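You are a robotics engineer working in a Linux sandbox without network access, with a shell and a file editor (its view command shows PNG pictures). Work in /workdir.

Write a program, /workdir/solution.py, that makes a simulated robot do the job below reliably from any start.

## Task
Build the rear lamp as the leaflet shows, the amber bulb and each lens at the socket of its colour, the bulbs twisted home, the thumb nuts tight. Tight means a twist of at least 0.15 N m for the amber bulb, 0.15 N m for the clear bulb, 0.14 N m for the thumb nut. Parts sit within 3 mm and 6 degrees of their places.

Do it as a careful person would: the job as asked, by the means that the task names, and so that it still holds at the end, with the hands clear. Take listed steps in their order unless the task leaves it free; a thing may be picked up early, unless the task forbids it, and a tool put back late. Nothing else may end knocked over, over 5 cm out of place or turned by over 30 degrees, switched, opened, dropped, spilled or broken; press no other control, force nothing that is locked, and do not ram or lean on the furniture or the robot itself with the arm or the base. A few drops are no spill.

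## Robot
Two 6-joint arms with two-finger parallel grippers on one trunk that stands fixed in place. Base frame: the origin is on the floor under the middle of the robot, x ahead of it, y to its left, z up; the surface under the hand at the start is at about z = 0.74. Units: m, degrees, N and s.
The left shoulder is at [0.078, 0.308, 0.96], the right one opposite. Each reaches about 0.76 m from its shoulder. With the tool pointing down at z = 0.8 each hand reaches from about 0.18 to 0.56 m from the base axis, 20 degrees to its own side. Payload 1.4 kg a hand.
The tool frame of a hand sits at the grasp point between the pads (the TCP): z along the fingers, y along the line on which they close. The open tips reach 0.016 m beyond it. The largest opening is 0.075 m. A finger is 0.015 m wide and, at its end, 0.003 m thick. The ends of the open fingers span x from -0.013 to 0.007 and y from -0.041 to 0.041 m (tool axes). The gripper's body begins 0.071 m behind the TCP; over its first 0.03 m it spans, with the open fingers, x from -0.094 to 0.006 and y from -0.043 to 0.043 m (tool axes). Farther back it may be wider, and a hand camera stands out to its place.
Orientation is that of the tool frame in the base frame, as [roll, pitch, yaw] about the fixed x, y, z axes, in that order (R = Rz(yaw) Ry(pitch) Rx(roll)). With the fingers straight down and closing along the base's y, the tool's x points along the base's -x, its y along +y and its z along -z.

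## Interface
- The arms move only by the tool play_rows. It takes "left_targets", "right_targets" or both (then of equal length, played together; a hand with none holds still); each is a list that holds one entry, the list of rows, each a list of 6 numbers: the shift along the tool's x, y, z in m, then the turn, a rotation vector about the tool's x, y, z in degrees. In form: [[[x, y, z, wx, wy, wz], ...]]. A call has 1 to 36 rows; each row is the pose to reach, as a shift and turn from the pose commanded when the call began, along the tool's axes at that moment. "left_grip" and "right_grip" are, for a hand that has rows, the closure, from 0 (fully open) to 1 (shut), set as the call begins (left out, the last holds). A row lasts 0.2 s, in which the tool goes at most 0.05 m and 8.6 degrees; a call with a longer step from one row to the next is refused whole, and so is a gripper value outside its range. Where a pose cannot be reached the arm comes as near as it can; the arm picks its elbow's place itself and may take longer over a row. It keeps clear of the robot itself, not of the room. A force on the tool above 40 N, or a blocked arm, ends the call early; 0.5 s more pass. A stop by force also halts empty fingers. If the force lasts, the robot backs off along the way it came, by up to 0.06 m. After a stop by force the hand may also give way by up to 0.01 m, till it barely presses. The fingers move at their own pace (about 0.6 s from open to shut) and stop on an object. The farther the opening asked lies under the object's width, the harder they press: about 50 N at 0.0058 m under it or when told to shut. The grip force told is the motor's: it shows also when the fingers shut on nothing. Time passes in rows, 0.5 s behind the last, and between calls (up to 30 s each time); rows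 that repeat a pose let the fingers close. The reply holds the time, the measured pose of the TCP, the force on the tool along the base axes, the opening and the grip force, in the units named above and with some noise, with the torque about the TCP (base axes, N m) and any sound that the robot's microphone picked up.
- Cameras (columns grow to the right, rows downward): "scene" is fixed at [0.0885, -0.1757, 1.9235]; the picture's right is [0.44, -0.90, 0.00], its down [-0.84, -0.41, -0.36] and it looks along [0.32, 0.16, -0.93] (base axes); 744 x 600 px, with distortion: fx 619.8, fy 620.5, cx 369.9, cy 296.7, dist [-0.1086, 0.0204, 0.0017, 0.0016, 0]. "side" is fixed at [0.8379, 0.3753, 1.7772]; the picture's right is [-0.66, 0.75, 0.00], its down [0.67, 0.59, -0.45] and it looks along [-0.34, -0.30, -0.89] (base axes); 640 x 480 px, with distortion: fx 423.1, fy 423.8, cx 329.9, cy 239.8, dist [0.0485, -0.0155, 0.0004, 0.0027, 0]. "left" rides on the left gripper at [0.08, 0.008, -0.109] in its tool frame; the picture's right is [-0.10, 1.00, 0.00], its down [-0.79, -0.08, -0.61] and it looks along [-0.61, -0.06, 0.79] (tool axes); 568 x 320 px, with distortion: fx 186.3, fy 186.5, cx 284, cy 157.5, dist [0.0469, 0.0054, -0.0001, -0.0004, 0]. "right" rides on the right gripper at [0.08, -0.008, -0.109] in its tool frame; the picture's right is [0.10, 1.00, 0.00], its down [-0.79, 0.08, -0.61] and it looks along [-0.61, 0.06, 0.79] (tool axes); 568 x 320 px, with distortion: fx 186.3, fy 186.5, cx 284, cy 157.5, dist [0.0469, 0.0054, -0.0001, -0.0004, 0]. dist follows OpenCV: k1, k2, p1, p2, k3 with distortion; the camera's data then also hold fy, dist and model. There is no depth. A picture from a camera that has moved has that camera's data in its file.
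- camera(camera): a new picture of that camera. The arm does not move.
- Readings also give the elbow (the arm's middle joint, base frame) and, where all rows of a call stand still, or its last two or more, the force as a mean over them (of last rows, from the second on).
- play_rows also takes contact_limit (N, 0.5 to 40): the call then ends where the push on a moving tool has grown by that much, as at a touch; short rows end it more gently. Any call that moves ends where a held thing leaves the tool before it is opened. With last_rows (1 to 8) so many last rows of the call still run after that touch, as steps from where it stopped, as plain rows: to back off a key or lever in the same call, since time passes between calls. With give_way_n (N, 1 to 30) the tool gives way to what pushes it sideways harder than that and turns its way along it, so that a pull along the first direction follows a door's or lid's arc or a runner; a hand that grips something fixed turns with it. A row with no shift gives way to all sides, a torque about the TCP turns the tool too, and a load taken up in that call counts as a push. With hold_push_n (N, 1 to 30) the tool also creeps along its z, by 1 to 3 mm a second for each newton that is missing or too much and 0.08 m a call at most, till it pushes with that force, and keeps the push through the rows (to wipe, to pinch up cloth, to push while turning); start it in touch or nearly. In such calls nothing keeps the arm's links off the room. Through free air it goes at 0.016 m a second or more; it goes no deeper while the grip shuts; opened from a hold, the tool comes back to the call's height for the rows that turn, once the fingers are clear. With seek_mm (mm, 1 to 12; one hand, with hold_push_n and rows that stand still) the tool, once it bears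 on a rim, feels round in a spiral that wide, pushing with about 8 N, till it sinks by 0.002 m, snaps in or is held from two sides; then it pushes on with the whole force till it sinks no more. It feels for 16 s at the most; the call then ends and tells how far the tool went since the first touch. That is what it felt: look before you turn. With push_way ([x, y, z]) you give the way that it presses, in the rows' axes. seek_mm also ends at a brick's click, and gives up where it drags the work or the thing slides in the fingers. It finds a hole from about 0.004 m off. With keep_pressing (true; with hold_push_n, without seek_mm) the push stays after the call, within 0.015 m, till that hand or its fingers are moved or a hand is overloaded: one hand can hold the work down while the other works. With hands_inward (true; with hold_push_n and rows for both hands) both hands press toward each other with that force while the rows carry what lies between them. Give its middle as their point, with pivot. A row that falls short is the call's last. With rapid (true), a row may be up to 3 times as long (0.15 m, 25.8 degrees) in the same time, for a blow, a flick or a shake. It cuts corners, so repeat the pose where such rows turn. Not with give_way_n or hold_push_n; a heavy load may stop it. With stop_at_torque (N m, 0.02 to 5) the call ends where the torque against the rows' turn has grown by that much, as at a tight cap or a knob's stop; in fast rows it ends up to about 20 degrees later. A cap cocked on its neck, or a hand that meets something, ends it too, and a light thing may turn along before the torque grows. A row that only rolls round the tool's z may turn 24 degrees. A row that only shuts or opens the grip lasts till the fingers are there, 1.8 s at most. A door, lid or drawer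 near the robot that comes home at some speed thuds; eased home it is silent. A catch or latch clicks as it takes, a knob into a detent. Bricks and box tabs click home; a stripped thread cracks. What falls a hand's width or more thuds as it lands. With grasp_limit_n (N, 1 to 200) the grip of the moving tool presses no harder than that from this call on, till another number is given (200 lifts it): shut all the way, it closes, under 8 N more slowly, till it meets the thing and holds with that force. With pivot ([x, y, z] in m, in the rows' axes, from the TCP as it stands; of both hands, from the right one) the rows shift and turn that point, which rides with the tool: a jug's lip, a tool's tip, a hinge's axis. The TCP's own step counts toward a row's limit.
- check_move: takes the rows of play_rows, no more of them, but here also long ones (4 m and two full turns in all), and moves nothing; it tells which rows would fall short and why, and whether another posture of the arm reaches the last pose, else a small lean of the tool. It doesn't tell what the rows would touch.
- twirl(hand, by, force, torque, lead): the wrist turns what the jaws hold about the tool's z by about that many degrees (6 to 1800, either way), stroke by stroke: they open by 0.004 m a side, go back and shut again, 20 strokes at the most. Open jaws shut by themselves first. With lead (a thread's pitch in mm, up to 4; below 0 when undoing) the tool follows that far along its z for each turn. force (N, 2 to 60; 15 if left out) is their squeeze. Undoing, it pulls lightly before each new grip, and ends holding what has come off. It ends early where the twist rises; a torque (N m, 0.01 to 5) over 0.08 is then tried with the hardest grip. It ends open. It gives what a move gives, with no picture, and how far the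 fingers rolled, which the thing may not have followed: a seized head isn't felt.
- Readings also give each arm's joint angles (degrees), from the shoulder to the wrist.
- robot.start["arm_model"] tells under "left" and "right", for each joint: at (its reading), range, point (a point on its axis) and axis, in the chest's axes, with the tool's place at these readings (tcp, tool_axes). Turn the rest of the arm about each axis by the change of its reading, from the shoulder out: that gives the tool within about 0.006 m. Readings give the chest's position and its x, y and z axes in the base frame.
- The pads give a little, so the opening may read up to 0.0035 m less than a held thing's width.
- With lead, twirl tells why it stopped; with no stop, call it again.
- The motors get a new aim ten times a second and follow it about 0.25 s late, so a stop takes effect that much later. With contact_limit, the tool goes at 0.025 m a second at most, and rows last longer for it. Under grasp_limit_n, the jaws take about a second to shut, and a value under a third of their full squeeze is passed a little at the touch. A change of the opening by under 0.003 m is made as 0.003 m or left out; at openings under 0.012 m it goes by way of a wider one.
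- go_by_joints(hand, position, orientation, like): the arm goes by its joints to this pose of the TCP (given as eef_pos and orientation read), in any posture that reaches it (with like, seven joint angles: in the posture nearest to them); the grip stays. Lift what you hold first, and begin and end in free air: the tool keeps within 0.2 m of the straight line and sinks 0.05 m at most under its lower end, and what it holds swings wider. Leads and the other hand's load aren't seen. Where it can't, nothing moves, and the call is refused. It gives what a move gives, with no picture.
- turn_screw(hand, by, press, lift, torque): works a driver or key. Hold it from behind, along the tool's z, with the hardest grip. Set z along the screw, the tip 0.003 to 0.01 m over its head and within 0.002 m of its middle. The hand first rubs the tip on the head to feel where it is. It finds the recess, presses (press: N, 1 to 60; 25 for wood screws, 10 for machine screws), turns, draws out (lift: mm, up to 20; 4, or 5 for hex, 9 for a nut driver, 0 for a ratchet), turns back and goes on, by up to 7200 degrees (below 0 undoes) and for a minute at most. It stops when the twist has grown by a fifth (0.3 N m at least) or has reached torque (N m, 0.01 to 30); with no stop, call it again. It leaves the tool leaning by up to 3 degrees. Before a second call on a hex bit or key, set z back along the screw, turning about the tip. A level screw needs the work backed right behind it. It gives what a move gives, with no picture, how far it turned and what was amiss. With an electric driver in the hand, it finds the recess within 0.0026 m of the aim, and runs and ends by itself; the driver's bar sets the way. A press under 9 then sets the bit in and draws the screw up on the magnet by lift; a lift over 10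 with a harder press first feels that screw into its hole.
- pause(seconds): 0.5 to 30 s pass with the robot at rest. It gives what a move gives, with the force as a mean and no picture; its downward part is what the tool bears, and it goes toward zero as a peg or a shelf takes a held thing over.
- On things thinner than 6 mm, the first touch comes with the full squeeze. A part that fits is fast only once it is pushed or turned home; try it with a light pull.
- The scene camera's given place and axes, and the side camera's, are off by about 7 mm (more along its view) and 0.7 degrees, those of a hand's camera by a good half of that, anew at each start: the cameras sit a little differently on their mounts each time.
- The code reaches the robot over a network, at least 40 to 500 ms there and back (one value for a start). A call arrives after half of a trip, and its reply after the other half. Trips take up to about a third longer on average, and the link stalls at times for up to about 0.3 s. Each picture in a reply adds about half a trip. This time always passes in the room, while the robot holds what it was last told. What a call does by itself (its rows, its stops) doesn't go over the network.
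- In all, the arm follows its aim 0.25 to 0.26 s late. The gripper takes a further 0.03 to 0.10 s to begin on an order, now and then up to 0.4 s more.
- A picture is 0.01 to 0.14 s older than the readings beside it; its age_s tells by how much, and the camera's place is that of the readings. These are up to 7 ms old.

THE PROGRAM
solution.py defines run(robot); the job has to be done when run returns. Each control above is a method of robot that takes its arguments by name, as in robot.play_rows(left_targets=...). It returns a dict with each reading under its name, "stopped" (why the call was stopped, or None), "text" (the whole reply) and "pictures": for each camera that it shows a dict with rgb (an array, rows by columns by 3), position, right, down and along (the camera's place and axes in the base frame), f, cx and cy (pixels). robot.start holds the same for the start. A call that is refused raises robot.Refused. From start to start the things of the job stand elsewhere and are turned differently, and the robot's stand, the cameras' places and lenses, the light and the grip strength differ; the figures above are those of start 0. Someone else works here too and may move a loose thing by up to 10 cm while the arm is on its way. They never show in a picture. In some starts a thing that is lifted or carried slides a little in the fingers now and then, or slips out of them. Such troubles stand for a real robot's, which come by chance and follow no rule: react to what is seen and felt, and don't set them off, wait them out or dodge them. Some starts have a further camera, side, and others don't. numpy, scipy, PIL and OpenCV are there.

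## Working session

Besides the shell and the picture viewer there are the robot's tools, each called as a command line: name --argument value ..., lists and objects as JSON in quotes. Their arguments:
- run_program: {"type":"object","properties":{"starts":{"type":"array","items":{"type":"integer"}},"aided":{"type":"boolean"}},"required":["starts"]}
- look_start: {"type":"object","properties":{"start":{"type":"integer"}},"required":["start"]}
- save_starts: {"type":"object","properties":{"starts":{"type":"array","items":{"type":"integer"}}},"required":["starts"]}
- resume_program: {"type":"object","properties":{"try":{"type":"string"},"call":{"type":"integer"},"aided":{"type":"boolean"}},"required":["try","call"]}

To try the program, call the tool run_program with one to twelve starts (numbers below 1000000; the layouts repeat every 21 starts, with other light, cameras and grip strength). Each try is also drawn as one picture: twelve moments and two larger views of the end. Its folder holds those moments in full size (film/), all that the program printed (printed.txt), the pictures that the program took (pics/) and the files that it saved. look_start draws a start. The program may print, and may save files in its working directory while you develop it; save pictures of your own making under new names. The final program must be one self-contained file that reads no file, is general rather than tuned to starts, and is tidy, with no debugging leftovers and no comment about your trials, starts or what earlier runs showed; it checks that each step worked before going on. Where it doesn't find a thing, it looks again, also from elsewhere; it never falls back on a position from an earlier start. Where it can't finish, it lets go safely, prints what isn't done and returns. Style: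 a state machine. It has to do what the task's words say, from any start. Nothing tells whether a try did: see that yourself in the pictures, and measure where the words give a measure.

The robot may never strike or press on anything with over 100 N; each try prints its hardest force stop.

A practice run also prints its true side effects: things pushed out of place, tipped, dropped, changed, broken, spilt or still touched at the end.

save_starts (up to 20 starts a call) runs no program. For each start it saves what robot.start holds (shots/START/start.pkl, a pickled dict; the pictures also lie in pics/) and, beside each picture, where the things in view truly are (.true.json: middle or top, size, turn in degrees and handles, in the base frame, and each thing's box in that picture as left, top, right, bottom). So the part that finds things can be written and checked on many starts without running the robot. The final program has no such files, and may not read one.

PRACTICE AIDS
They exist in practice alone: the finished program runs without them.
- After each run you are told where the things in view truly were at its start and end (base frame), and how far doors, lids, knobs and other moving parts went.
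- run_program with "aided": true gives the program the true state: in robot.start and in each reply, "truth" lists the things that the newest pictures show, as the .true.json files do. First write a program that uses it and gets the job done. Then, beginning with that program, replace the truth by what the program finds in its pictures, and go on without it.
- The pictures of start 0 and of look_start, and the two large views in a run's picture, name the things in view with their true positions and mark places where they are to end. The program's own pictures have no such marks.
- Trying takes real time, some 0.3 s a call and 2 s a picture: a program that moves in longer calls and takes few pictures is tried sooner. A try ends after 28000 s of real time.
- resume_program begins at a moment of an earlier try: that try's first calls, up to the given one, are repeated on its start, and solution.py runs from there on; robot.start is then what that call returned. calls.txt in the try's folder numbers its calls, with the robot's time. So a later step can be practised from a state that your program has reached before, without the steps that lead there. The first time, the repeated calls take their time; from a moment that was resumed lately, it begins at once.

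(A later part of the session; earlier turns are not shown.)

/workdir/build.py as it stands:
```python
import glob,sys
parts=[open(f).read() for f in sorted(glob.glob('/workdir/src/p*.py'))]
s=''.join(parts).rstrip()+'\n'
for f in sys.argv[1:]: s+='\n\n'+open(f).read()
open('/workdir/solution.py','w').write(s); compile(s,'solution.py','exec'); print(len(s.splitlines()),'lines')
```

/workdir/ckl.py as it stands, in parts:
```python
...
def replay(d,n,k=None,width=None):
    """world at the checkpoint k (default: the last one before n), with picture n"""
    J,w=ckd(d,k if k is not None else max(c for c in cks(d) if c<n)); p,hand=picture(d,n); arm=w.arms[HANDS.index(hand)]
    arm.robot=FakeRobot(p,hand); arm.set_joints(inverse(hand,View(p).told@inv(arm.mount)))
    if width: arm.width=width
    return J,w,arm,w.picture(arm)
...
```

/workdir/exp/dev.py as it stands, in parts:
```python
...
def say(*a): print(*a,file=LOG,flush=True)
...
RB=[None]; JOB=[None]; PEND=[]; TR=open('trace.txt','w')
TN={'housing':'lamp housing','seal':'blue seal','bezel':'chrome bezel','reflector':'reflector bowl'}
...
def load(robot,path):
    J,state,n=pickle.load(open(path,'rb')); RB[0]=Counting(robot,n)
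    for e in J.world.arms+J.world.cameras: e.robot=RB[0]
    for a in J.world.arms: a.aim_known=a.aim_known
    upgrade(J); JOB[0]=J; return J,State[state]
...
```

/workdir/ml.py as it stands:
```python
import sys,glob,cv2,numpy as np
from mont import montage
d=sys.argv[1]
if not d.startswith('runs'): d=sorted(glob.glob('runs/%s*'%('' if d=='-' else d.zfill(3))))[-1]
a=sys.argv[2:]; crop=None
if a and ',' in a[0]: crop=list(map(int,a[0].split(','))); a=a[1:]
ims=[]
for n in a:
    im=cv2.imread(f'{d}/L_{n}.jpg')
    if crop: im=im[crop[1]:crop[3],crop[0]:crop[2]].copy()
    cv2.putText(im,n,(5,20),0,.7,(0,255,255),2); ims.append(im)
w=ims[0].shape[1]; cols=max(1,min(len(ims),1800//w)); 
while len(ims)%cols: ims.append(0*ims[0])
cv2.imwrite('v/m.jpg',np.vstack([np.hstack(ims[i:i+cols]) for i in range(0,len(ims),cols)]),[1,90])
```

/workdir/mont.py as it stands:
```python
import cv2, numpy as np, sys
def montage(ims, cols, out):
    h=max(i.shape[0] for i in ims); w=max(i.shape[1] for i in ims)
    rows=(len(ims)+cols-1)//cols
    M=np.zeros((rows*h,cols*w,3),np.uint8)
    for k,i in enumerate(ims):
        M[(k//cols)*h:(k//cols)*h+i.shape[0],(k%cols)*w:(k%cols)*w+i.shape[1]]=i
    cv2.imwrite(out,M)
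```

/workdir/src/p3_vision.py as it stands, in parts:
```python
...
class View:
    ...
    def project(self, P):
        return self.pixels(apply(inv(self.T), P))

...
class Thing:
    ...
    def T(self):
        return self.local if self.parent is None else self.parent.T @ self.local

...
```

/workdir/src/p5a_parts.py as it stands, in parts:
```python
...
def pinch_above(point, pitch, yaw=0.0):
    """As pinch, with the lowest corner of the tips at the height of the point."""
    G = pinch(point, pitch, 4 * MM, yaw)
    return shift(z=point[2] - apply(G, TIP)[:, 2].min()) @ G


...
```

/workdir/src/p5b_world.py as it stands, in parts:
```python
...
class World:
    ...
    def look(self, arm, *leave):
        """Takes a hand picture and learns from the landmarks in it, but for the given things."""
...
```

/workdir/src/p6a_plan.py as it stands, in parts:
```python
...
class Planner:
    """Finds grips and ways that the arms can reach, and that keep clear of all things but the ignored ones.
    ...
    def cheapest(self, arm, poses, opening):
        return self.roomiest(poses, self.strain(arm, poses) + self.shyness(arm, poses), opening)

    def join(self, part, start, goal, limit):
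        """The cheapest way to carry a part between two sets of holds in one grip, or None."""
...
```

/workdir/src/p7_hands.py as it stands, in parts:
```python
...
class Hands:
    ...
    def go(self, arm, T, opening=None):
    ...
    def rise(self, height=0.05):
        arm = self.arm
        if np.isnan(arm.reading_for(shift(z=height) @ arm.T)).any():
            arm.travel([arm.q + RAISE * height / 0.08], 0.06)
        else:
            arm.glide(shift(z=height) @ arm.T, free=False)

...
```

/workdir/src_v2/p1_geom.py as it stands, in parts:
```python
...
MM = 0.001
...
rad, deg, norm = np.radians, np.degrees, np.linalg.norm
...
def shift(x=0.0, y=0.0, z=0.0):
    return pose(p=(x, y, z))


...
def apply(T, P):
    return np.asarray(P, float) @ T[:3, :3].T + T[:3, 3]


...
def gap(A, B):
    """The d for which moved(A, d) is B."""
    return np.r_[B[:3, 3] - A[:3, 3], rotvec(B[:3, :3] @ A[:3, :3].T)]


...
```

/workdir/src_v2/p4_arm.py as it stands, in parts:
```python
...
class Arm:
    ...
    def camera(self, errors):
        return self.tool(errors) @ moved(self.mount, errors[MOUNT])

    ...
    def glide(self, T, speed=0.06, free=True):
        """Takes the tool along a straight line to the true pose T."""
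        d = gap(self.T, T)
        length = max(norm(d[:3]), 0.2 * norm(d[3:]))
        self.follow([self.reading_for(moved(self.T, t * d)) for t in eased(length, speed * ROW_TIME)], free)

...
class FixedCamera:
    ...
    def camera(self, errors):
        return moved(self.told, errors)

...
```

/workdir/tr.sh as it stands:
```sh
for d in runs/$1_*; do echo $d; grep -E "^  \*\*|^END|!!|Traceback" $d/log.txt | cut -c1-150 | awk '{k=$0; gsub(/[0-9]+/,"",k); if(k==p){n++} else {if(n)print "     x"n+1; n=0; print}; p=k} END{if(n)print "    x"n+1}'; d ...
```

run_program --starts '[2,3,4,6]' --aided true

```text
start 2: the program ran to its end; ended at 1131 s after 626 calls; force stops 0; side effects: none; picture: runs/050_start2/film.png
truly, at the start (base frame, m): lamp housing middle [0.592, -0.046, 0.764], turned -25.0 degrees; reflector bowl middle [0.425, 0.377, 0.756], turned -1.0 degrees; amber lens middle [0.536, -0.542, 0.759], turned -12.0 degrees; reflector bowl middle [0.509, 0.118, 0.756], turned -58.0 degrees; red lens middle [0.582, -0.202, 0.759], turned -90.0 degrees; reflector bowl middle [0.71, 0.105, 0.756], turned 1.0 degrees; clear lens middle [0.583, -0.346, 0.759], turned -95.0 degrees; blue seal middle [0.73, 0.322, 0.758], turned -63.0 degrees; chrome bezel middle [0.696, -0.328, 0.76], turned -97.0 degrees; amber bulb middle [0.498, 0.272, 0.769], turned -85.0 degrees; clear bulb middle [0.436, 0.246, 0.751], turned -111.0 degrees; clear bulb middle [0.467, 0.465, 0.751], turned 114.0 degrees; thumb nut middle [0.463, -0.23, 0.747], turned -34.0 degrees; thumb nut middle [0.414, -0.321, 0.747], turned -170.0 degrees; bulb block middle [0.498, 0.272, 0.748], turned -85.0 degrees; reflector block middle [0.578, 0.306, 0.747],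 turned -90.0 degrees
truly, at the end (base frame, m): lamp housing middle [0.458, -0.046, 0.764], turned -106.0 degrees; reflector bowl middle [0.471, 0.027, 0.764], turned -135.0 degrees; amber lens middle [0.471, 0.027, 0.791], turned 44.0 degrees; reflector bowl middle [0.452, -0.043, 0.764], turned -112.0 degrees; red lens middle [0.452, -0.043, 0.791], turned -64.0 degrees; reflector bowl middle [0.431, -0.116, 0.764], turned -62.0 degrees; clear lens middle [0.432, -0.116, 0.791], turned -61.0 degrees; blue seal middle [0.451, -0.044, 0.771], turned -105.0 degrees; chrome bezel middle [0.452, -0.043, 0.784], turned -106.0 degrees; amber bulb middle [0.471, 0.027, 0.777], turned 160.0 degrees; clear bulb middle [0.451, -0.044, 0.777], turned 79.0 degrees; clear bulb middle [0.431, -0.115, 0.777], turned 90.0 degrees; thumb nut middle [0.463, -0.23, 0.747], turned -34.0 degrees; thumb nut middle [0.414, -0.321, 0.747], turned -170.0 degrees; bulb block middle [0.497, 0.272, 0.748], turned -85.0 degrees; bezel rest middle [0.696, -0.328, 0.748], turned -97.0 degrees
setbacks 16

start 3: the program ran to its end; ended at 1678 s after 905 calls; force stops 0; side effects: none; picture: runs/050_start3/film.png
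truly, at the start (base frame, m): lamp housing middle [0.402, -0.055, 0.764], turned 13.0 degrees; reflector bowl middle [0.329, 0.404, 0.756], turned -174.0 degrees; amber lens middle [0.387, -0.555, 0.759], turned -40.0 degrees; reflector bowl middle [0.463, 0.108, 0.756], turned 65.0 degrees; red lens middle [0.454, -0.258, 0.759], turned -87.0 degrees; reflector bowl middle [0.444, 0.3, 0.764], turned -142.0 degrees; clear lens middle [0.438, -0.425, 0.759], turned -81.0 degrees; blue seal middle [0.573, 0.302, 0.758], turned -93.0 degrees; chrome bezel middle [0.555, -0.369, 0.76], turned -93.0 degrees; amber bulb middle [0.271, 0.223, 0.751], turned 36.0 degrees; clear bulb middle [0.331, 0.055, 0.751], turned -77.0 degrees; clear bulb middle [0.333, 0.284, 0.769], turned -90.0 degrees; thumb nut middle [0.435, -0.164, 0.747], turned -153.0 degrees; thumb nut middle [0.325, -0.22, 0.747], turned 174.0 degrees; bulb block middle [0.333, 0.226, 0.748], turned -90.0 degrees; reflector block middle [0.444, 0.3, 0.747], turned -85.0 degrees
truly, at the end (base frame, m): lamp housing middle [0.386, 0.002, 0.764], turned 33.0 degrees; reflector bowl middle [0.39, -0.004, 0.764], turned 119.0 degrees; amber lens middle [0.33, -0.045, 0.791], turned 23.0 degrees; red lens middle [0.39, -0.004, 0.791], turned -47.0 degrees; reflector bowl middle [0.329, -0.045, 0.764], turned 142.0 degrees; clear lens middle [0.452, 0.036, 0.791], turned -17.0 degrees; blue seal middle [0.39, -0.004, 0.771], turned -146.0 degrees; chrome bezel middle [0.391, -0.004, 0.779], turned 33.0 degrees; amber bulb middle [0.329, -0.045, 0.777], turned -160.0 degrees; clear bulb middle [0.452, 0.037, 0.777], turned -174.0 degrees; clear bulb middle [0.39, -0.004, 0.777], turned 167.0 degrees;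 thumb nut middle [0.505, 0.072, 0.789], turned -120.0 degrees; thumb nut middle [0.275, -0.08, 0.789], turned -179.0 degrees
The lamp is built.
setbacks 4

start 4: the program ran to its end; ended at 1651 s after 900 calls; force stops 0; side effects: none; picture: runs/050_start4/film.png
truly, at the start (base frame, m): lamp housing middle [0.577, -0.109, 0.764], turned -81.0 degrees; reflector bowl middle [0.483, 0.349, 0.756], turned 95.0 degrees; amber lens middle [0.542, -0.589, 0.759], turned 104.0 degrees; reflector bowl middle [0.569, 0.345, 0.756], turned -165.0 degrees; red lens middle [0.49, -0.341, 0.759], turned -173.0 degrees; reflector bowl middle [0.439, -0.111, 0.756], turned -40.0 degrees; clear lens middle [0.562, -0.475, 0.759], turned -85.0 degrees; blue seal middle [0.674, 0.225, 0.758], turned -88.0 degrees; chrome bezel middle [0.711, -0.487, 0.76], turned -107.0 degrees; amber bulb middle [0.424, 0.104, 0.751], turned -74.0 degrees; clear bulb middle [0.426, 0.007, 0.751], turned 123.0 degrees; clear bulb middle [0.443, 0.185, 0.751], turned 15.0 degrees; thumb nut middle [0.424, -0.297, 0.747], turned -116.0 degrees; thumb nut middle [0.43, -0.447, 0.747], turned -42.0 degrees; bulb block middle [0.483, 0.176, 0.748], turned -90.0 degrees
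truly, at the end (base frame, m): lamp housing middle [0.474, -0.117, 0.764], turned -79.0 degrees; reflector bowl middle [0.454, -0.046, 0.764], turned 45.0 degrees; amber lens middle [0.455, -0.046, 0.791], turned -120.0 degrees; reflector bowl middle [0.468, -0.119, 0.764], turned 161.0 degrees; red lens middle [0.468, -0.119, 0.791], turned -85.0 degrees; reflector bowl middle [0.481, -0.191, 0.764], turned -42.0 degrees; clear lens middle [0.482, -0.191, 0.791], turned -95.0 degrees; blue seal middle [0.468, -0.119, 0.771], turned -79.0 degrees; chrome bezel middle [0.468, -0.119, 0.779], turned -79.0 degrees; amber bulb middle [0.454, -0.046, 0.777], turned 111.0 degrees; clear bulb middle [0.482, -0.191, 0.777], turned -155.0 degrees; clear bulb middle [0.468, -0.118, 0.777], turned 138.0 degrees; thumb nut middle [0.442, 0.017, 0.789], turned 85.0 degrees; thumb nut middle [0.494, -0.254, 0.789], turned -92.0 degrees
The lamp is built.
setbacks 3

start 6: the program ran to its end; ended at 811 s after 441 calls; force stops 0; side effects: none; picture: runs/050_start6/film.png
truly, at the start (base frame, m): lamp housing middle [0.631, -0.013, 0.764], turned -75.0 degrees; reflector bowl middle [0.551, 0.389, 0.764], turned -147.0 degrees; amber lens middle [0.416, -0.455, 0.759], turned -106.0 degrees; reflector bowl middle [0.452, 0.473, 0.756], turned -121.0 degrees; red lens middle [0.472, -0.202, 0.759], turned -94.0 degrees; reflector bowl middle [0.498, -0.079, 0.756], turned -81.0 degrees; clear lens middle [0.526, -0.382, 0.759], turned -85.0 degrees; blue seal middle [0.692, 0.356, 0.758], turned -78.0 degrees; chrome bezel middle [0.644, -0.377, 0.76], turned -88.0 degrees; amber bulb middle [0.483, 0.248, 0.751], turned -14.0 degrees; clear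 bulb middle [0.379, 0.124, 0.751], turned -98.0 degrees; clear bulb middle [0.433, 0.334, 0.769], turned -90.0 degrees; thumb nut middle [0.4, -0.268, 0.747], turned 23.0 degrees; thumb nut middle [0.437, -0.334, 0.747], turned -150.0 degrees; bulb block middle [0.433, 0.276, 0.748], turned -90.0 degrees; reflector block middle [0.546, 0.34, 0.747], turned -92.0 degrees
truly, at the end (base frame, m): lamp housing middle [0.463, 0.008, 0.764], turned -110.0 degrees; reflector bowl middle [0.456, 0.01, 0.764], turned 150.0 degrees; amber lens middle [0.416, -0.455, 0.759], turned -106.0 degrees; reflector bowl middle [0.483, 0.079, 0.764], turned 166.0 degrees; red lens middle [0.472, -0.202, 0.759], turned -94.0 degrees; reflector bowl middle [0.43, -0.059, 0.764], turned -75.0 degrees; clear lens middle [0.526, -0.382, 0.759], turned -85.0 degrees; blue seal middle [0.457, 0.009, 0.774], turned -111.0 degrees; chrome bezel middle [0.644, -0.377, 0.76], turned -88.0 degrees; amber bulb middle [0.482, 0.079, 0.777], turned -6.0 degrees; clear bulb middle [0.431, -0.059, 0.777], turned 95.0 degrees; clear bulb middle [0.456, 0.01, 0.777], turned 118.0 degrees; thumb nut middle [0.4, -0.268, 0.747], turned 23.0 degrees; thumb nut middle [0.437, -0.334, 0.747], turned -150.0 degrees; bulb block middle [0.433, 0.276, 0.748], turned -90.0 degrees; reflector block middle [0.546, 0.34, 0.747], turned -92.0 degrees
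setbacks 17
```

```bash
cd /workdir; sh tr.sh 050; grep -n "" runs/050_start6/log.txt | tail -90 | cut -c1-220
```

```text
runs/050_start2
  ** fetch: the reflector is not where it was
     x3
  ** check: the bezel is not seated
  ** fetch: there is no way to bring the bezel to its seat
     x3
END RECOVER calls 626 t 1130.3 real 583 cpu 161 setbacks 16
runs/050_start3
  ** fit: the right arm cannot reach that far
  ** fit: there is no way to bring the thumb nut to its seat
  ** fit: the right arm cannot reach that far
  ** fit: there is no way to bring the thumb nut to its seat
  ** The lamp is built.
END END calls 905 t 1678.3 real 1025 cpu 148 setbacks 4
runs/050_start4
  ** haul: the reflector is not where it was
  ** fit: the right arm stopped: stopped in row 1 (right hand): the held thing left the tool; the commanded pose is now the measured one
  ** recover: the amber lens slipped out
  !! 519 right hand out of reach, approached as far as the arm can: row 1 (row 1: the arm can't take that pose from this posture; short by 0.044 m and
  ** The lamp is built.
END END calls 900 t 1651.1 real 963 cpu 145 setbacks 3
runs/050_start6
  ** check: the seal is not seated
  ** fetch: there is no way to bring the seal to its seat
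     x4
END RECOVER calls 441 t 810.8 real 380 cpu 94 setbacks 17
173:  stir [ 3.5 -0.8  6. ] [0.4 0.9 1.8]
174:  release amber bulb off [1.8 3.8 5.2] tilt 1.1 F [-7.1  0.8  3.9]
175:TURN amber bulb @324 t631
176:  turn amber bulb left 8 72 -138
177:  L327 housing 0.78~0.78/345e[2,-2,0]
178:  L329 housing 0.69~0.69/374e[2,-2,0]
179:  shut 24.4 47.4 z58
180:  torque 5 8 10 10 16 19 22 48 w 24.4 turned 94
181:FETCH seal @341 t654
182:  pick seal [697.2 353.3 757.7] left cost 8.4 lean 39 pitch 39 -> [456.8   9.6 790.7]
183:  L344 seal 0.99/758e[5,-3,0]
184:  L346 seal 0.97/734e[5,-3,0]
185:  settled [ 0.2 -0.9 -0.5] 1
186:  shut 19.7 20.8 z26
187:  L352 seal 0.95/679e[5,-1,2]t1/1
188:FIT seal @352 t670
189:  L354 housing 0.80~0.78/373e[2,0,0] | seal 0.95/678e[2,0,1]t1/1
190:  L356 housing 0.76/460e[2,0,0] | seal 0.94/678e[2,0,0]
191:  settled [-0.4 -0.5  0.5] 3
192:  release seal off [ 0.4 -0.4 17.3] tilt 0.3 F [-0.6  0.1  1.6]
193:CHECK seal @362 t691
194:  seated 0.85 d4.7 [-0.5  1.7  1.2] t0
195:  astray 0.87 d5.5 [0.6 1.3 1.9] t1
196:  L365 housing 0.66~0.44/343e[1,-1,0] | seal? 0.85>0.87/427e[1,0,-2]t1/0
197:  L372 housing? 0.62/373e[1,-1,0]
198:  pressed [ 1.3 -1.2  2.5] True h 2.6
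199:  L376 housing? 0.69/326e[1,-2,0] | red lens 0.93/56e[2,-1,0]
200:  pressed [0. 0. 0.] True h 1.3
201:CHECK seal @378 t715
202:  seated 0.86 d4.9 [-0.5  1.8  1.3] t0
203:  astray 0.87 d5.8 [0.8 1.3 2. ] t1
204:  L381 housing 0.59~0.44/374e[2,0,0] | seal? 0.86>0.87/424e[2,1,-2]t1/0
205:  L388 housing? 0.66/361e[2,0,0]
206:  pressed [ 1.3 -1.4  2.7] True h 2.6
207:  L392 housing 0.71/336e[2,1,0] | red lens 0.89/57e[2,-1,0]
208:  pressed [0. 0. 0.] True h 1.7
209:CHECK seal @394 t739
210:  seated 0.84 d4.2 [-0.4  1.7  0.9] t0
211:  astray 0.89 d5.4 [1.2 1.2 1.6] t1
212:  L397 housing? 0.51~0.46/428e[2,1,0] | seal? 0.84>0.89/416e[2,2,-2]t1/0
213:  L402 housing 0.74/343e[2,1,0]
214:  stir [ 3.9 -4.1  8. ] [-1.3  1.7  3.6]
215:  stir [ 4.3 -5.   8. ] [-1.2  0.6 -2.5]
216:  pressed [ 0.9 -1.7  2.3] False h 4.1
217:  L410 housing 0.73/335e[2,1,0] | red lens 0.92/58e[2,-1,1]
218:  pressed [0. 0. 0.] True h 1.7
219:CHECK seal @412 t771
220:  seated 0.84 d4.2 [-0.3  1.5  1.1] t0
221:  astray 0.89 d5.7 [1.3 1.1 1.7] t2
222:  L415 housing? 0.52~0.45/431e[2,1,0] | seal? 0.84>0.89/414e[2,2,-2]t1/0
223:  seated 0.82 d4.5 [-0.1  1.6  1.8] t0
224:  astray 0.88 d5.7 [0.4 1.  2.9] t1
225:  L417 housing 0.71~0.71/324e[3,0,0] | seal? 0.82>0.88/425e[2,1,-2]t1/0
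226:  seated 0.91 d4.0 [1.8 0.1 0.5] t0
227:  astray 0.98 d11.0 [ 0.  -1.9  5.7] t3
228:  L419 housing? 0.45>0.48/353e[3,0,0] | seal? 0.91>0.98/271e[2,1,-2]t1/0
229:  ** check: the seal is not seated
230:RECOVER seal @419 t781
231:INSPECT housing @420 t783
232:  L422 housing 0.56~0.51/311e[6,-2,0]
233:INSPECT seal @422 t784
234:  L424 housing? 0.53/308e[6,-2,0] | seal 0.92/305e[1,2,4]t1/3
235:FETCH seal @424 t786
236:  ** fetch: there is no way to bring the seal to its seat
237:RECOVER seal @424 t786
238:INSPECT housing @425 t788
239:  L427 housing 0.67~0.67/295e[3,0,0]
240:INSPECT seal @427 t792
241:  L429 housing? 0.64/296e[2,0,0] | seal 0.86~0.89/359e[2,1,2]t1/2
242:HAUL seal @429 t794
243:FETCH seal @429 t794
244:  ** fetch: there is no way to bring the seal to its seat
245:RECOVER seal @429 t794
246:INSPECT housing @430 t796
247:  L432 housing 0.68~0.68/323e[2,-1,0]
248:INSPECT seal @432 t798
249:  L434 housing? 0.64/318e[2,-1,0] | seal 0.90/416e[2,0,2]t1/1
250:HAUL seal @434 t800
251:FETCH seal @434 t800
252:  ** fetch: there is no way to bring the seal to its seat
253:RECOVER seal @434 t800
254:INSPECT housing @435 t802
255:  L437 housing? 0.45~0.45/281e[2,-1,0]
256:  L439 housing 0.68~0.68/316e[2,0,0]
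257:INSPECT seal @439 t807
258:  L441 housing? 0.53/270e[2,1,0] | seal 0.89~0.91/282e[2,0,2]t1/1
259:HAUL seal @441 t811
260:FETCH seal @441 t811
261:  ** fetch: there is no way to bring the seal to its seat
262:END RECOVER calls 441 t 810.8 real 380 cpu 94 setbacks 17
```

```bash
cd /workdir; python3 ml.py runs/050_start6 356 365 417 419 && echo ok; grep -n "" runs/050_start2/log.txt | sed -n '/FETCH bezel/,$p' | head -70 | cut -c1-200
```

```text
ok
321:FETCH bezel @523 t961
322:  pick bezel [ 700.  -325.7  759. ] right cost 10.0 lean 39 pitch 39 -> [450.5 -44.1 808.8]
323:  L528 bezel 0.93/430e[5,3,-1]
324:  L530 bezel 0.62>0.69/363e[-4,3,0]
325:FETCH bezel @531 t972
326:  pick bezel [ 691.7 -325.3  759.9] right cost 8.8 lean 36 pitch 36 -> [450.6 -44.2 808.8]
327:  L533 bezel 0.63>0.89/438e[3,2,0]
328:  L535 bezel 0.94/347e[4,2,0]
329:FETCH bezel @536 t978
330:  pick bezel [ 700.1 -325.6  759.5] right cost 10.0 lean 39 pitch 39 -> [450.6 -44.1 808.8]
331:  L538 bezel 0.91/386e[5,2,0]
332:  L540 bezel 0.91/356e[4,2,0]
333:  settled [-0.6  0.5 -0.1] 0
334:  shut 15.0 40.1 z28
335:  L545 bezel 0.95/323e[5,1,2]t2/2
336:FIT bezel @545 t987
337:  L547 nut 1.00/22e[4,-2,0] | housing 0.73~0.72/311e[0,-1,0] | bezel 0.76/327e[-1,-1,-2]t2/1
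338:  L549 nut? 1.00/18e[4,-2,0] | housing 0.59/446e[0,-1,0] | bezel 0.65/326e[0,-2,-2]t4/1
339:  settled [-0.2  0.3 -0.4] 4
340:  release bezel off [-0.3 -0.5 30.5] tilt 0.7 F [0.8 0.3 1. ]
341:CHECK bezel @556 t1010
342:  seated 0.47 d1.8 [-0.8  1.  -0.1] t0
343:  astray 0.85 d9.0 [-1.4  0.2  6.5] t3
344:  L559 housing 0.80/191e[0,0,0] | bezel? 0.47>0.85/345e[-1,-1,-8]
345:  L564 housing 0.83/332e[0,-1,0] | nut 0.89/50e[5,-2,0] | nut 1.00/35e[4,-2,0]
346:  stir [0.1 3.8 8. ] [-2.9  0.3 11.1]
347:  stir [0.2 3.2 8. ] [0.9 2.9 4.9]
348:  pressed [-0.3  1.5  6.8] False h 8.6
349:  L570 housing 0.73/133e[-1,-1,0]
350:  pressed [0. 0. 0.] True h 1.1
351:CHECK bezel @572 t1041
352:  seated 0.57 d2.0 [-0.8  0.1  0.1] t0
353:  astray 0.80 d13.9 [ 1.8 -1.1  5.5] t3
354:  L575 housing 0.79~0.79/191e[0,0,0] | bezel? 0.57>0.80/346e[0,-1,-4]t2/1
355:  L580 housing 0.80/346e[0,-1,0] | nut 0.88/51e[5,-1,0] | nut 0.98/35e[4,-2,0]
356:  stir [-2.1  0.4  8. ] [-2.4 -0.4  8.8]
357:  stir [-1.1 -0.1  8. ] [0.7 1.4 4.8]
358:  pressed [-1.7 -1.  11.7] False h 8.5
359:  L586 housing 0.72/126e[-1,-1,0]
360:  pressed [0. 0. 0.] True h 0.7
361:CHECK bezel @588 t1071
362:  seated 0.58 d1.5 [-0.2  0.4  0.1] t0
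363:  astray 0.82 d13.4 [ 1.8 -0.6  5.1] t3
364:  L591 housing 0.82/191e[0,0,0] | bezel? 0.58>0.82/338e[0,-1,-4]t2/1
365:  L596 housing 0.81/348e[0,-1,0] | nut 0.88/52e[5,-1,0] | nut 0.98/36e[4,-2,0]
366:  stir [-1.   0.4  8. ] [-3.5  0.1  8.6]
367:  stir [-0.3 -0.1  8. ] [0.4 1.8 4.5]
368:  pressed [-1.5 -1.  11.1] False h 7.6
369:  L602 housing 0.73/132e[0,-1,0]
370:  pressed [0. 0. 0.] True h 1.2
371:CHECK bezel @604 t1100
372:  seated 0.55 d1.5 [-0.6  0.6 -0.1] t0
373:  astray 0.79 d13.1 [ 1.7 -0.4  5.1] t3
374:  L607 housing 0.84/190e[0,0,0] | bezel? 0.55>0.79/343e[0,-2,-4]t2/1
375:  seated 0.68 d2.7 [0.1 1.3 0.6] t0
376:  astray 0.84 d12.2 [-2.1  0.8  3.3] t6
377:  L609 housing 0.53~0.58/126e[0,0,0] | bezel? 0.68>0.84/305e[0,-1,-4]t2/1
378:  seated 0.57 d3.6 [ 0.3  1.  -0.3] t0
379:  astray 0.85 d10.3 [0.6 0.1 3.9] t3
380:  L611 housing 0.87/271e[0,0,0] | bezel? 0.57>0.85/468e[0,-2,-4]t2/1
381:  ** check: the bezel is not seated
382:RECOVER bezel @611 t1111
383:INSPECT housing @612 t1112
384:  L614 housing 0.87~0.87/258e[0,0,0]
385:INSPECT bezel @614 t1114
386:  L616 housing 0.88/242e[-2,2,0] | bezel 0.85>0.85/426e[-2,0,-2]t2/1
387:FETCH bezel @616 t1116
388:  ** fetch: there is no way to bring the bezel to its seat
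389:RECOVER bezel @616 t1116
390:INSPECT housing @617 t1118
```

View /workdir/v/m.jpg

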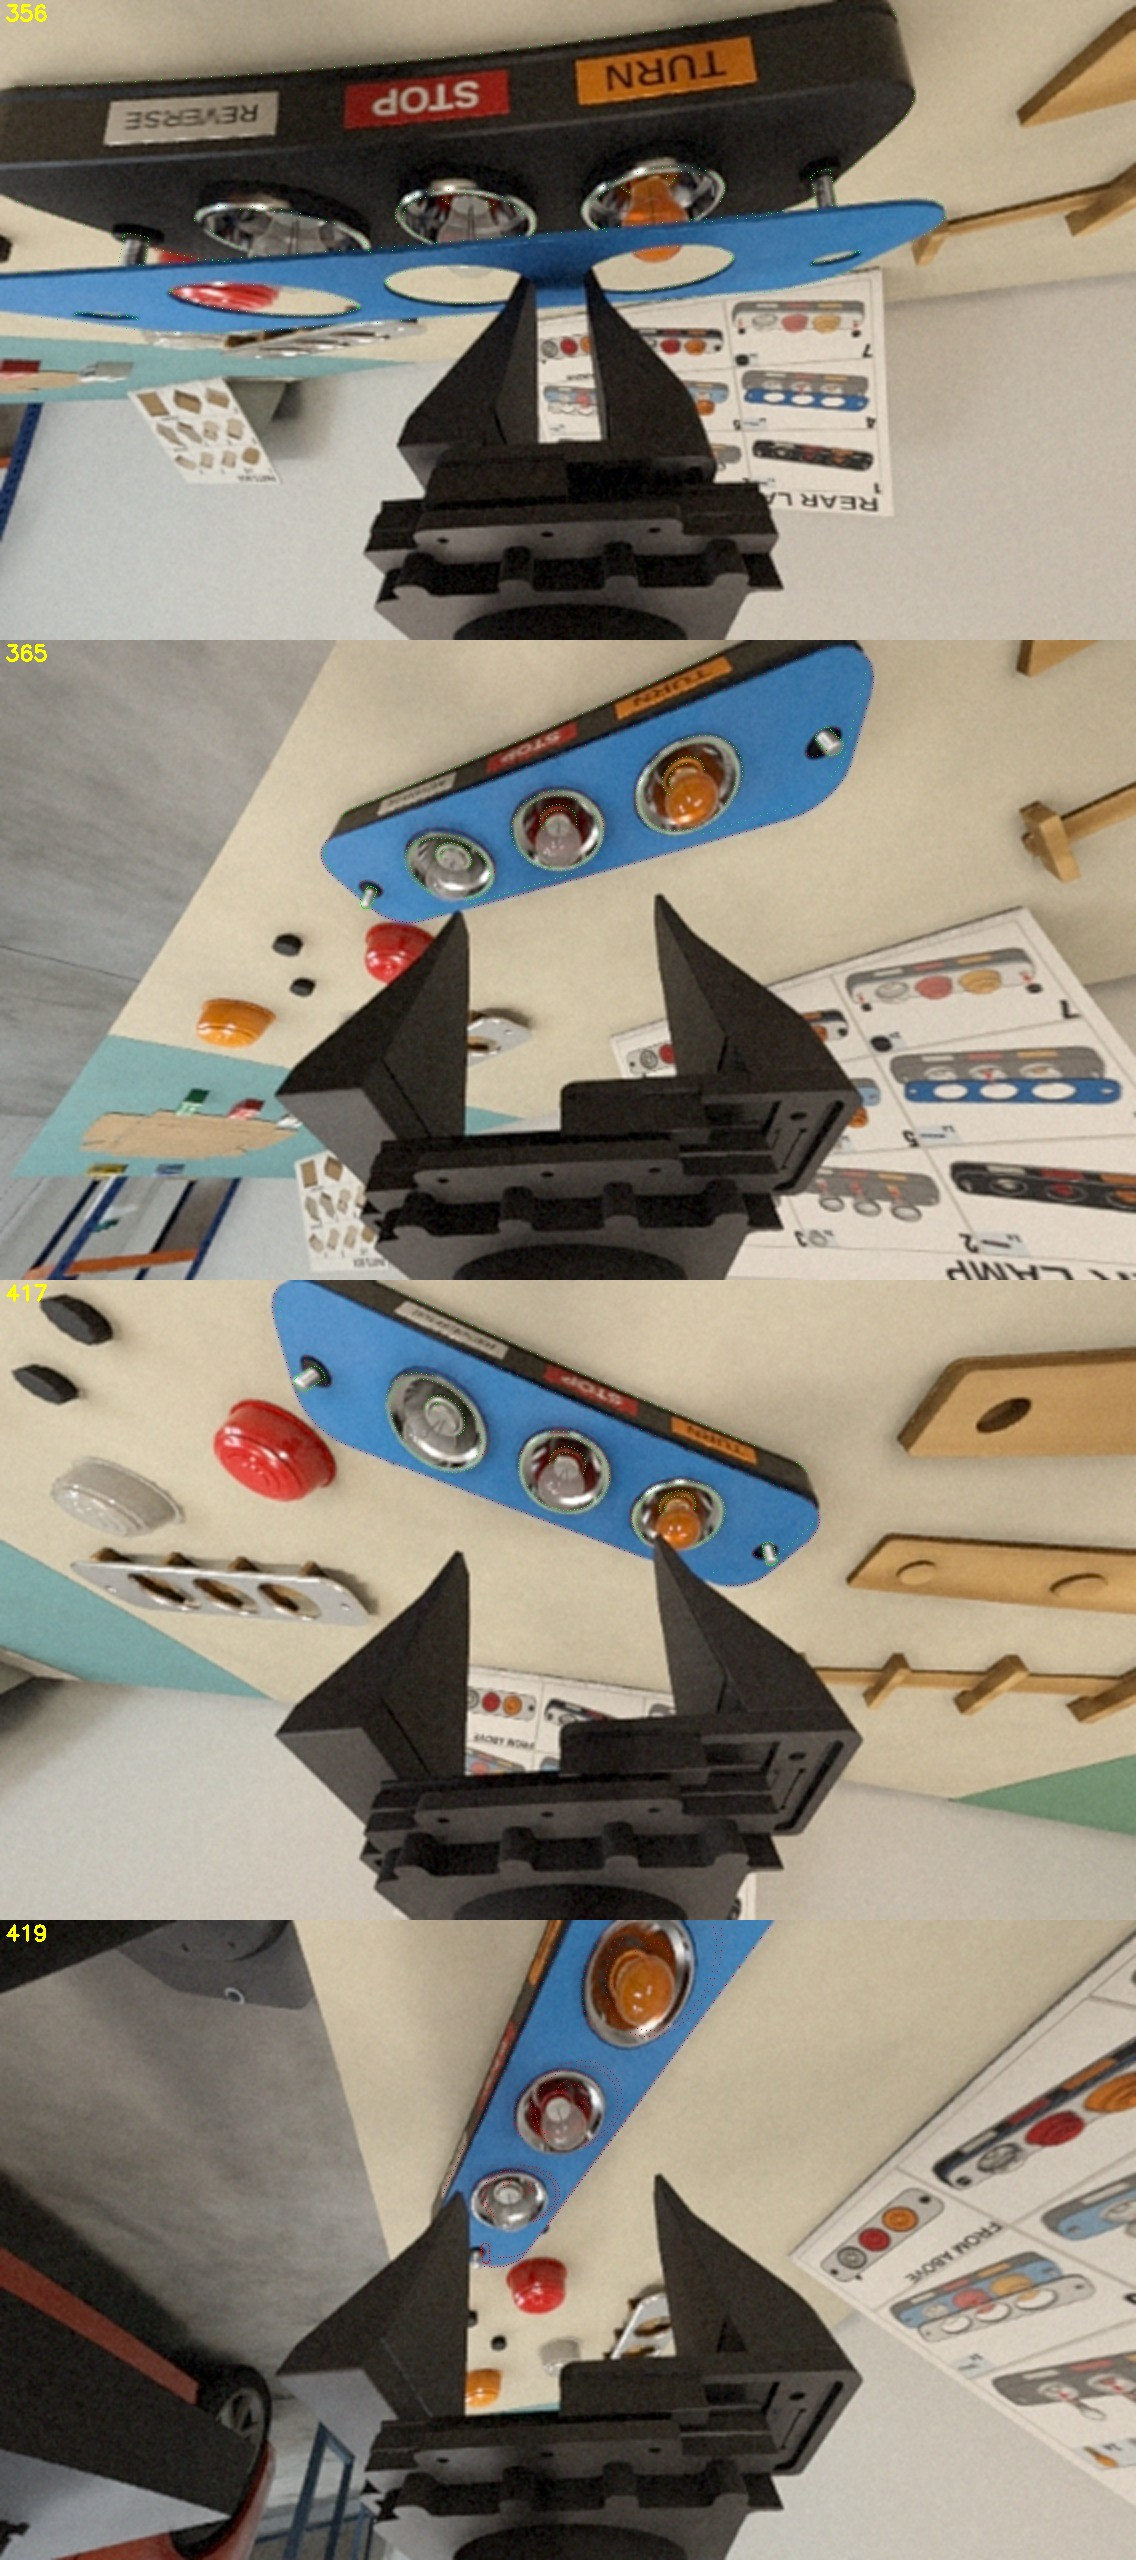

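```bash
cd /workdir; cat > t24.py <<'EOF'
from ckl import *
import sys
d=sys.argv[1]; ims=[]
for a in sys.argv[2:]:
    n,x=a.split(':'); n=int(n); J,w,arm,v=replay(d,n)
    u=v.project(apply(w.housing.T,[(float(x)*MM,0,0.04)]))[0]; r=int(np.clip(186*0.045/norm(apply(w.housing.T,(float(x)*MM,0,0.04))-v.T[:3,3]),25,70))
    im=cv2.getRectSubPix(v.rgb[...,::-1].copy(),(2*r,2*r),(float(u[0]),float(u[1])))
    im=cv2.resize(im,(400,400),interpolation=cv2.INTER_CUBIC)[::-1,::-1].copy(); cv2.putText(im,a,(3,18),0,0.6,(0,255,255),2); ims.append(im)
while len(ims)%3: ims.append(ims[0]*0)
cv2.imwrite('v/m.jpg',np.vstack([np.hstack(ims[i:i+3]) for i in range(0,len(ims),3)]))
EOF
python3 t24.py runs/050_start2 564:138 564:-138 570:138 570:-138 609:138 609:-138 611:138 611:-138 616:138 && sed -n '/^56[0-9] \|^57[0-2] /p' runs/050_start2/trace.txt
```

```text
560 r open go tcp [425.5 -59.6 149.8] inH [ 21.3 -21.1 148.8] lag  w 57.0 0.0 [-0.8 -1.  -0.4] 0.03
561 r open go tcp [425.5 -59.5 149.8] inH [ 21.3 -21.1 148.9] lag  w 33.0 0.0 [-0.9 -0.7  0.8] -0.04
562 r open go tcp [425.5 -59.5 150. ] inH [ 21.2 -21.  149. ] lag  w 9.7 0.1 [-0.6  0.   0. ] -0.02
563 r travel go tcp [ 411.8 -155.   101.5] inH [117.   -9.5 100.6] lag  w 0.0 40.2 [-0.3  0.1  2.2] 0.06
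565 r glide press tcp [ 414.  -154.8   67.6] inH [115.3  -7.3  66.6] lag  w 0.0 40.7 [-2.9  0.3 11.1] 0.05
566 r stir press tcp [ 414.2 -155.4   68.1] inH [115.8  -7.   67.1] lag  w 0.0 41.0 [0.9 2.9 4.9] -0.02
567 r stir press tcp [ 415.5 -155.    68.6] inH [115.1  -5.8  67.6] lag  w 0.0 40.4 [-1.4  0.4  2.2] -0.06
568 r glide rise tcp [ 416.  -156.   117.6] inH [116.   -5.5 116.7] lag  w 0.0 40.6 [-0.8 -0.1 -3. ] -0.08
569 r travel go tcp [474.6  68.5  94.1] inH [-116.1   -6.4   93.4] lag  w 0.0 40.8 [-5.4 -5.4  0.5] -0.07
571 r glide press tcp [477.7  70.2  60.9] inH [-118.4   -3.2   60.2] lag  w 0.0 40.4 [-0.3  0.4  3. ] -0.01
572 r glide rise tcp [477.6  70.9 109.1] inH [-119.1   -4.   108.4] lag  w 0.0 40.9 [-0.2 -1.1 -2.4] 0.0
```

View /workdir/v/m.jpg

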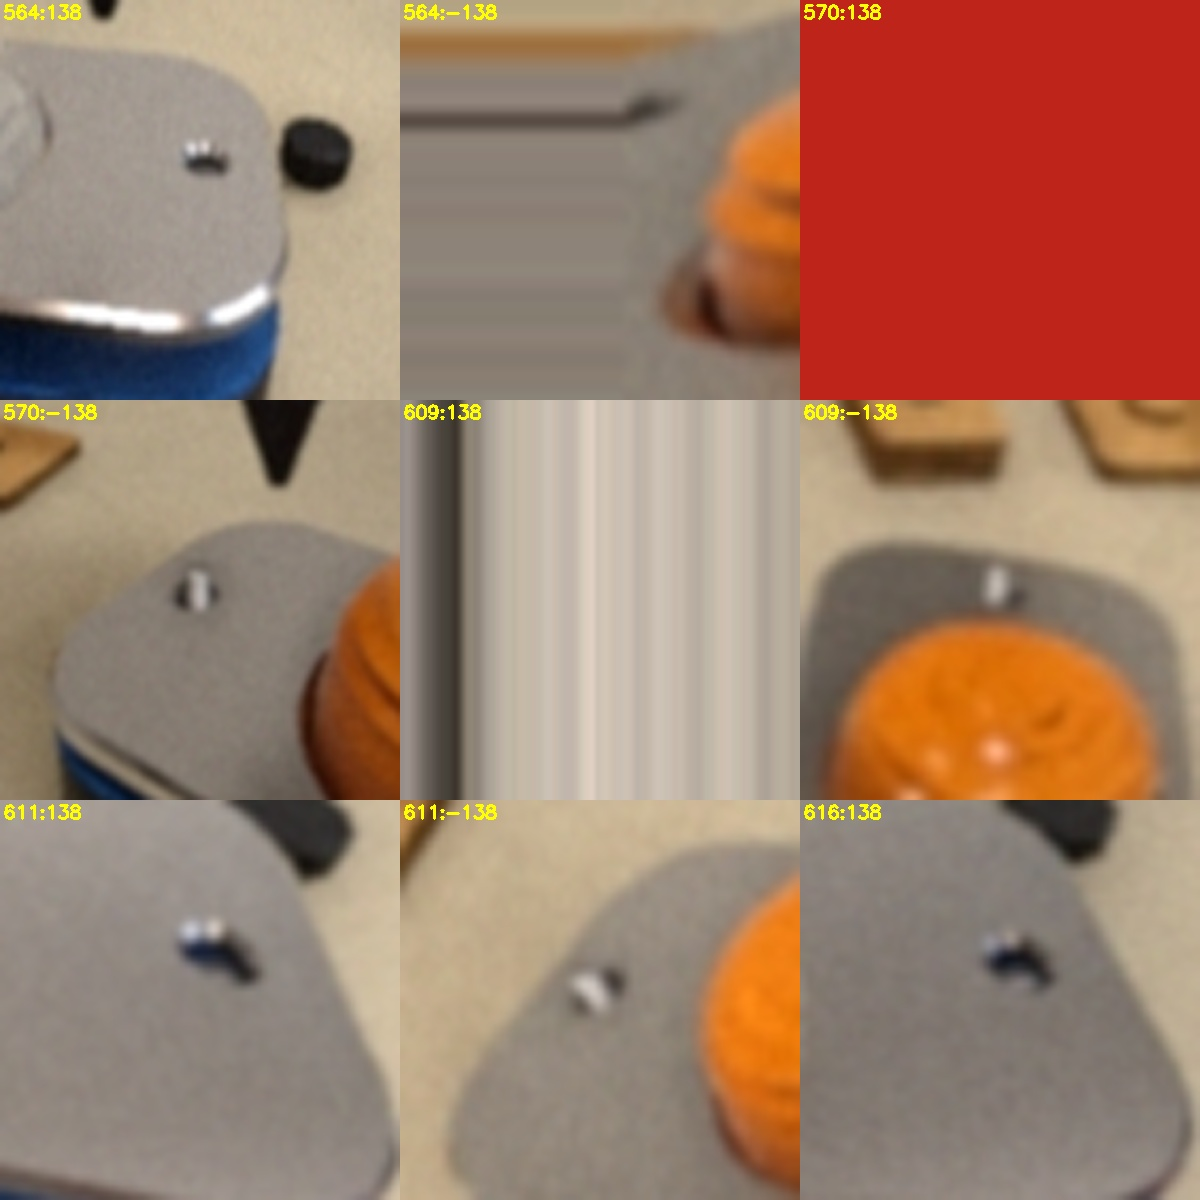

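```bash
cd /workdir; for d in runs/050_start[234] runs/043_start[1234] runs/035*; do echo $d; awk '/^CHECK (seal|bezel)/{p=1} /^(FETCH|RECOVER|TURN|HAUL|INSPECT)/{p=0} /release (seal|bezel)/{print} p&&/seated|astray|pressed|CHECK|seal\?? |bezel\?? /{print}' $d/log.txt | head -14 | cut -c1-130; done 2>/dev/null | head -110
```

```text
runs/050_start2
  release seal off [ 0.  -0.9 17.6] tilt 0.6 F [-0.2  0.4  1.8]
CHECK seal @439 t829
  seated 0.78 d1.1 [-0.7 -0.2 -0.4] t0
  astray 0.82 d2.5 [-1.  -0.  -0.8] t1
  L442 housing 0.67~0.37/303e[-1,-2,0] | seal? 0.78>0.82/404e[-1,-3,1]
  pressed [0. 0. 0.] True h 0.4
  pressed [0. 0. 0.] True h 0.7
CHECK seal @453 t852
  seated 0.76 d2.0 [ 0.3 -0.4 -1.2] t0
  astray 0.83 d4.7 [-0.2  0.2 -2.4] t2
  L456 housing 0.64~0.65/363e[-1,-1,0] | seal 0.76~0.83/398e[-2,-2,0]
  release bezel off [-0.3 -0.5 30.5] tilt 0.7 F [0.8 0.3 1. ]
CHECK bezel @556 t1010
  seated 0.47 d1.8 [-0.8  1.  -0.1] t0
runs/050_start3
  release seal off [ 0.2 -0.4 18.3] tilt 0.3 F [0.8 0.1 1.8]
CHECK seal @354 t704
  seated 0.78 d1.1 [-0.1 -0.1 -1. ] t0
  astray 0.80 d3.8 [-1.2 -0.5 -1.7] t1
  L357 housing 0.71~0.73/464e[0,0,0] | seal? 0.78>0.80/446e[0,1,0]
  pressed [-0.8 -0.9 -1.4] True h -0.2
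  pressed [0. 0. 0.] True h 0.6
CHECK seal @368 t725
  seated 0.78 d1.0 [-0.5 -0.6  0. ] t0
  astray 0.78 d1.9 [-0.9 -0.7 -0.2] t0
  L371 housing 0.75~0.70/335e[1,0,0] | seal 0.78~0.78/462e[1,0,0]
  release bezel off [ 1.6  0.1 32.3] tilt 0.2 F [ 1.  -1.4  0.2]
CHECK bezel @470 t907
  seated 0.64 d2.6 [ 2.3  0.6 -0.1] t0
runs/050_start4
  release seal off [ 0.6  1.2 19.9] tilt 0.1 F [0.1 1.6 1.6]
CHECK seal @420 t800
  seated 0.44 d12.4 [0.9 6.3 2.2] t0
  astray 0.98 d25.5 [-1.9  4.8 12.1] t10
  L423 housing? 0.48~0.45/258e[-2,1,0] | seal? 0.44>0.98/361e[-7,0,-11]t9/0
  pressed [ 5.   2.9 13.7] False h 5.8
  pressed [0. 0. 0.] True h 0.5
CHECK seal @438 t845
  seated 0.83 d1.7 [-0.7 -1.  -1.1] t0
  astray 0.86 d2.5 [-0.2 -0.7 -1.5] t1
  L441 housing 0.72~0.73/427e[-2,1,0] | seal? 0.83>0.86/454e[-2,1,1]
  pressed [0. 0. 0.] True h 0.1
  pressed [0. 0. 0.] True h -0.0
CHECK seal @450 t865
runs/043_start1
  release seal off [-1.5  3.6 13.1] tilt 0.9 F [-3.5  5.8  0.3]
CHECK seal @676 t1272
  seated 0.50 d2.9 [-1.6  1.9 -0.1] t0
  astray 0.96 d15.0 [-1.   2.8  6.7] t11
  L679 housing 0.66~0.42/266e[-6,11,0] | seal? 0.50>0.96/479e[-2,11,-7]t11/0
CHECK seal @688 t1301
  seated 0.74 d1.7 [ 0.9  0.8 -0.9] t0
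  astray 0.88 d5.5 [0.6 1.9 2.1] t4
  L691 housing 0.69~0.69/373e[-3,10,0] | seal 0.74~0.88/328e[-4,11,0]
runs/043_start2
  release seal off [ 1.5  1.1 19.3] tilt 0.2 F [0.1 0.1 3.3]
CHECK seal @513 t957
  seated 0.74 d6.4 [3.5 3.  4. ] t0
  astray 0.97 d10.3 [0.8 0.9 9.4] t1
  L516 housing? 0.47~0.46/317e[1,1,0] | seal? 0.74>0.97/419e[-1,4,-9]
  L522 housing? 0.57/408e[1,1,0] | bezel? 0.43/176e[4,6,-1] | red lens 0.76/101e[3,3,1] | nut 1.00/78e[3,2,0]
CHECK seal @526 t987
  seated 0.65 d6.6 [2.2 5.7 2.3] t0
  astray 0.92 d10.7 [-0.4  1.3 10. ] t0
  L529 housing? 0.55~0.37/328e[1,1,0] | seal? 0.65>0.92/518e[-2,3,-9]
CHECK seal @538 t1008
  seated 0.42 d9.8 [-2.5  8.2 -0.3] t0
  astray 0.87 d14.0 [-1.9  1.9  6.1] t10
  L541 housing? 0.45~0.41/393e[1,1,0] | seal? 0.42>0.87/427e[-2,0,-6]t10/0
runs/043_start3
  release seal off [ 1.  -1.2 18.8] tilt 0.3 F [0.  0.3 0.7]
CHECK seal @340 t643
  seated 0.80 d1.6 [ 0.5  0.9 -0.9] t0
  astray 0.83 d2.3 [ 0.2  0.9 -1. ] t1
  L343 housing 0.71~0.72/476e[5,4,0] | seal 0.80~0.83/472e[4,4,0]
  release bezel off [-0.2 -0.3 28.4] tilt 0.2 F [-0.1 -0.2  0.4]
CHECK bezel @432 t807
  seated 0.69 d2.7 [ 1.9  0.7 -0.5] t0
  astray 0.78 d13.7 [2.1 0.2 1.6] t5
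  L435 housing? 0.45~0.38/96e[4,3,0] | bezel 0.69~0.78/266e[4,5,-6]t3/0
runs/043_start4
runs/035_start0
  release seal off [ 2.3  0.2 21.1] tilt 0.5 F [0.5 0.2 1.3]
CHECK seal @742 t1107
  L750 housing 0.92/128e[-2,-5,0] | seal? 0.84>0.84/308e[-2,-4,0]
  release bezel off [-0.2 -1.  28.7] tilt 0.2 F [ 0.9 -0.3  1. ]
CHECK bezel @948 t1365
  L953 housing 0.84/139e[-2,-3,0] | bezel? 0.62>0.83/442e[-2,-3,-8]t3/1
  L957 housing 1.00/69e[-2,-3,0] | bezel? 0.78>0.81/291e[-2,-3,-8]t3/1
```

```bash
cd /workdir; cat > exp/y.py <<'EOF'
def tru(robot,*names):
    t=RB[0].camera(camera='scene')['truth']; H=[u for u in t if u['name']=='lamp housing']
    return ' '.join(f"{u['name']} {np.array(u['centre'])*1e3} y{u['yaw']} t{u['tilt']}" for u in t if u['name'] in names+('lamp housing',))
def star(J,part,point,depth,amp):
    H=J.hands; w=J.world
    poses = np.array([pinch_above(apply(part.T, point), pitch, yaw) for pitch in (0, 15, 30) for yaw in rad(np.arange(0, 360, 15))])
    planner = Planner(w, part, lenient=True)
    cost, i, arm = min([(*planner.cheapest(arm, shift(z=2 * MM) @ poses, 0), arm) for arm in w.arms], key=lambda way: way[0] + (way[2] is not H.arm))
    H.go(arm, shift(z=0.035) @ poses[i], 0); w.look(arm)
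    arm.glide(shift(z=-3*MM) @ poses[i], 0.03, free=False)
    h=gap(poses[i], arm.T)[2]; base=shift(z=h-depth)@poses[i]; R=w.housing.T[:3,:3]
    say('touch',h*1e3,arm.force,tru(None,TN[part.name]))
    for d in((0,1),(0,-1),(0,1),(0,0),(1,0),(-1,0),(1,0),(0,0)):
        arm.glide(shift(*R@np.r_[d,0]*amp)@base,0.03,free=False)
        say(d,R.T@gap(poses[i],arm.T)[:3]*1e3,arm.force,tru(None,TN[part.name]))
    H.rise()
def run(robot):
    J,state=load(robot,'/workdir/runs/050_start6/ck_378.pkl'); w=J.world
    star(J,w.seal,w.seal.presses[0],5*MM,9*MM)
    star(J,w.seal,w.seal.presses[1],5*MM,9*MM)
EOF
python3 build.py exp/dev.py exp/y.py
```

```text
2633 lines
```

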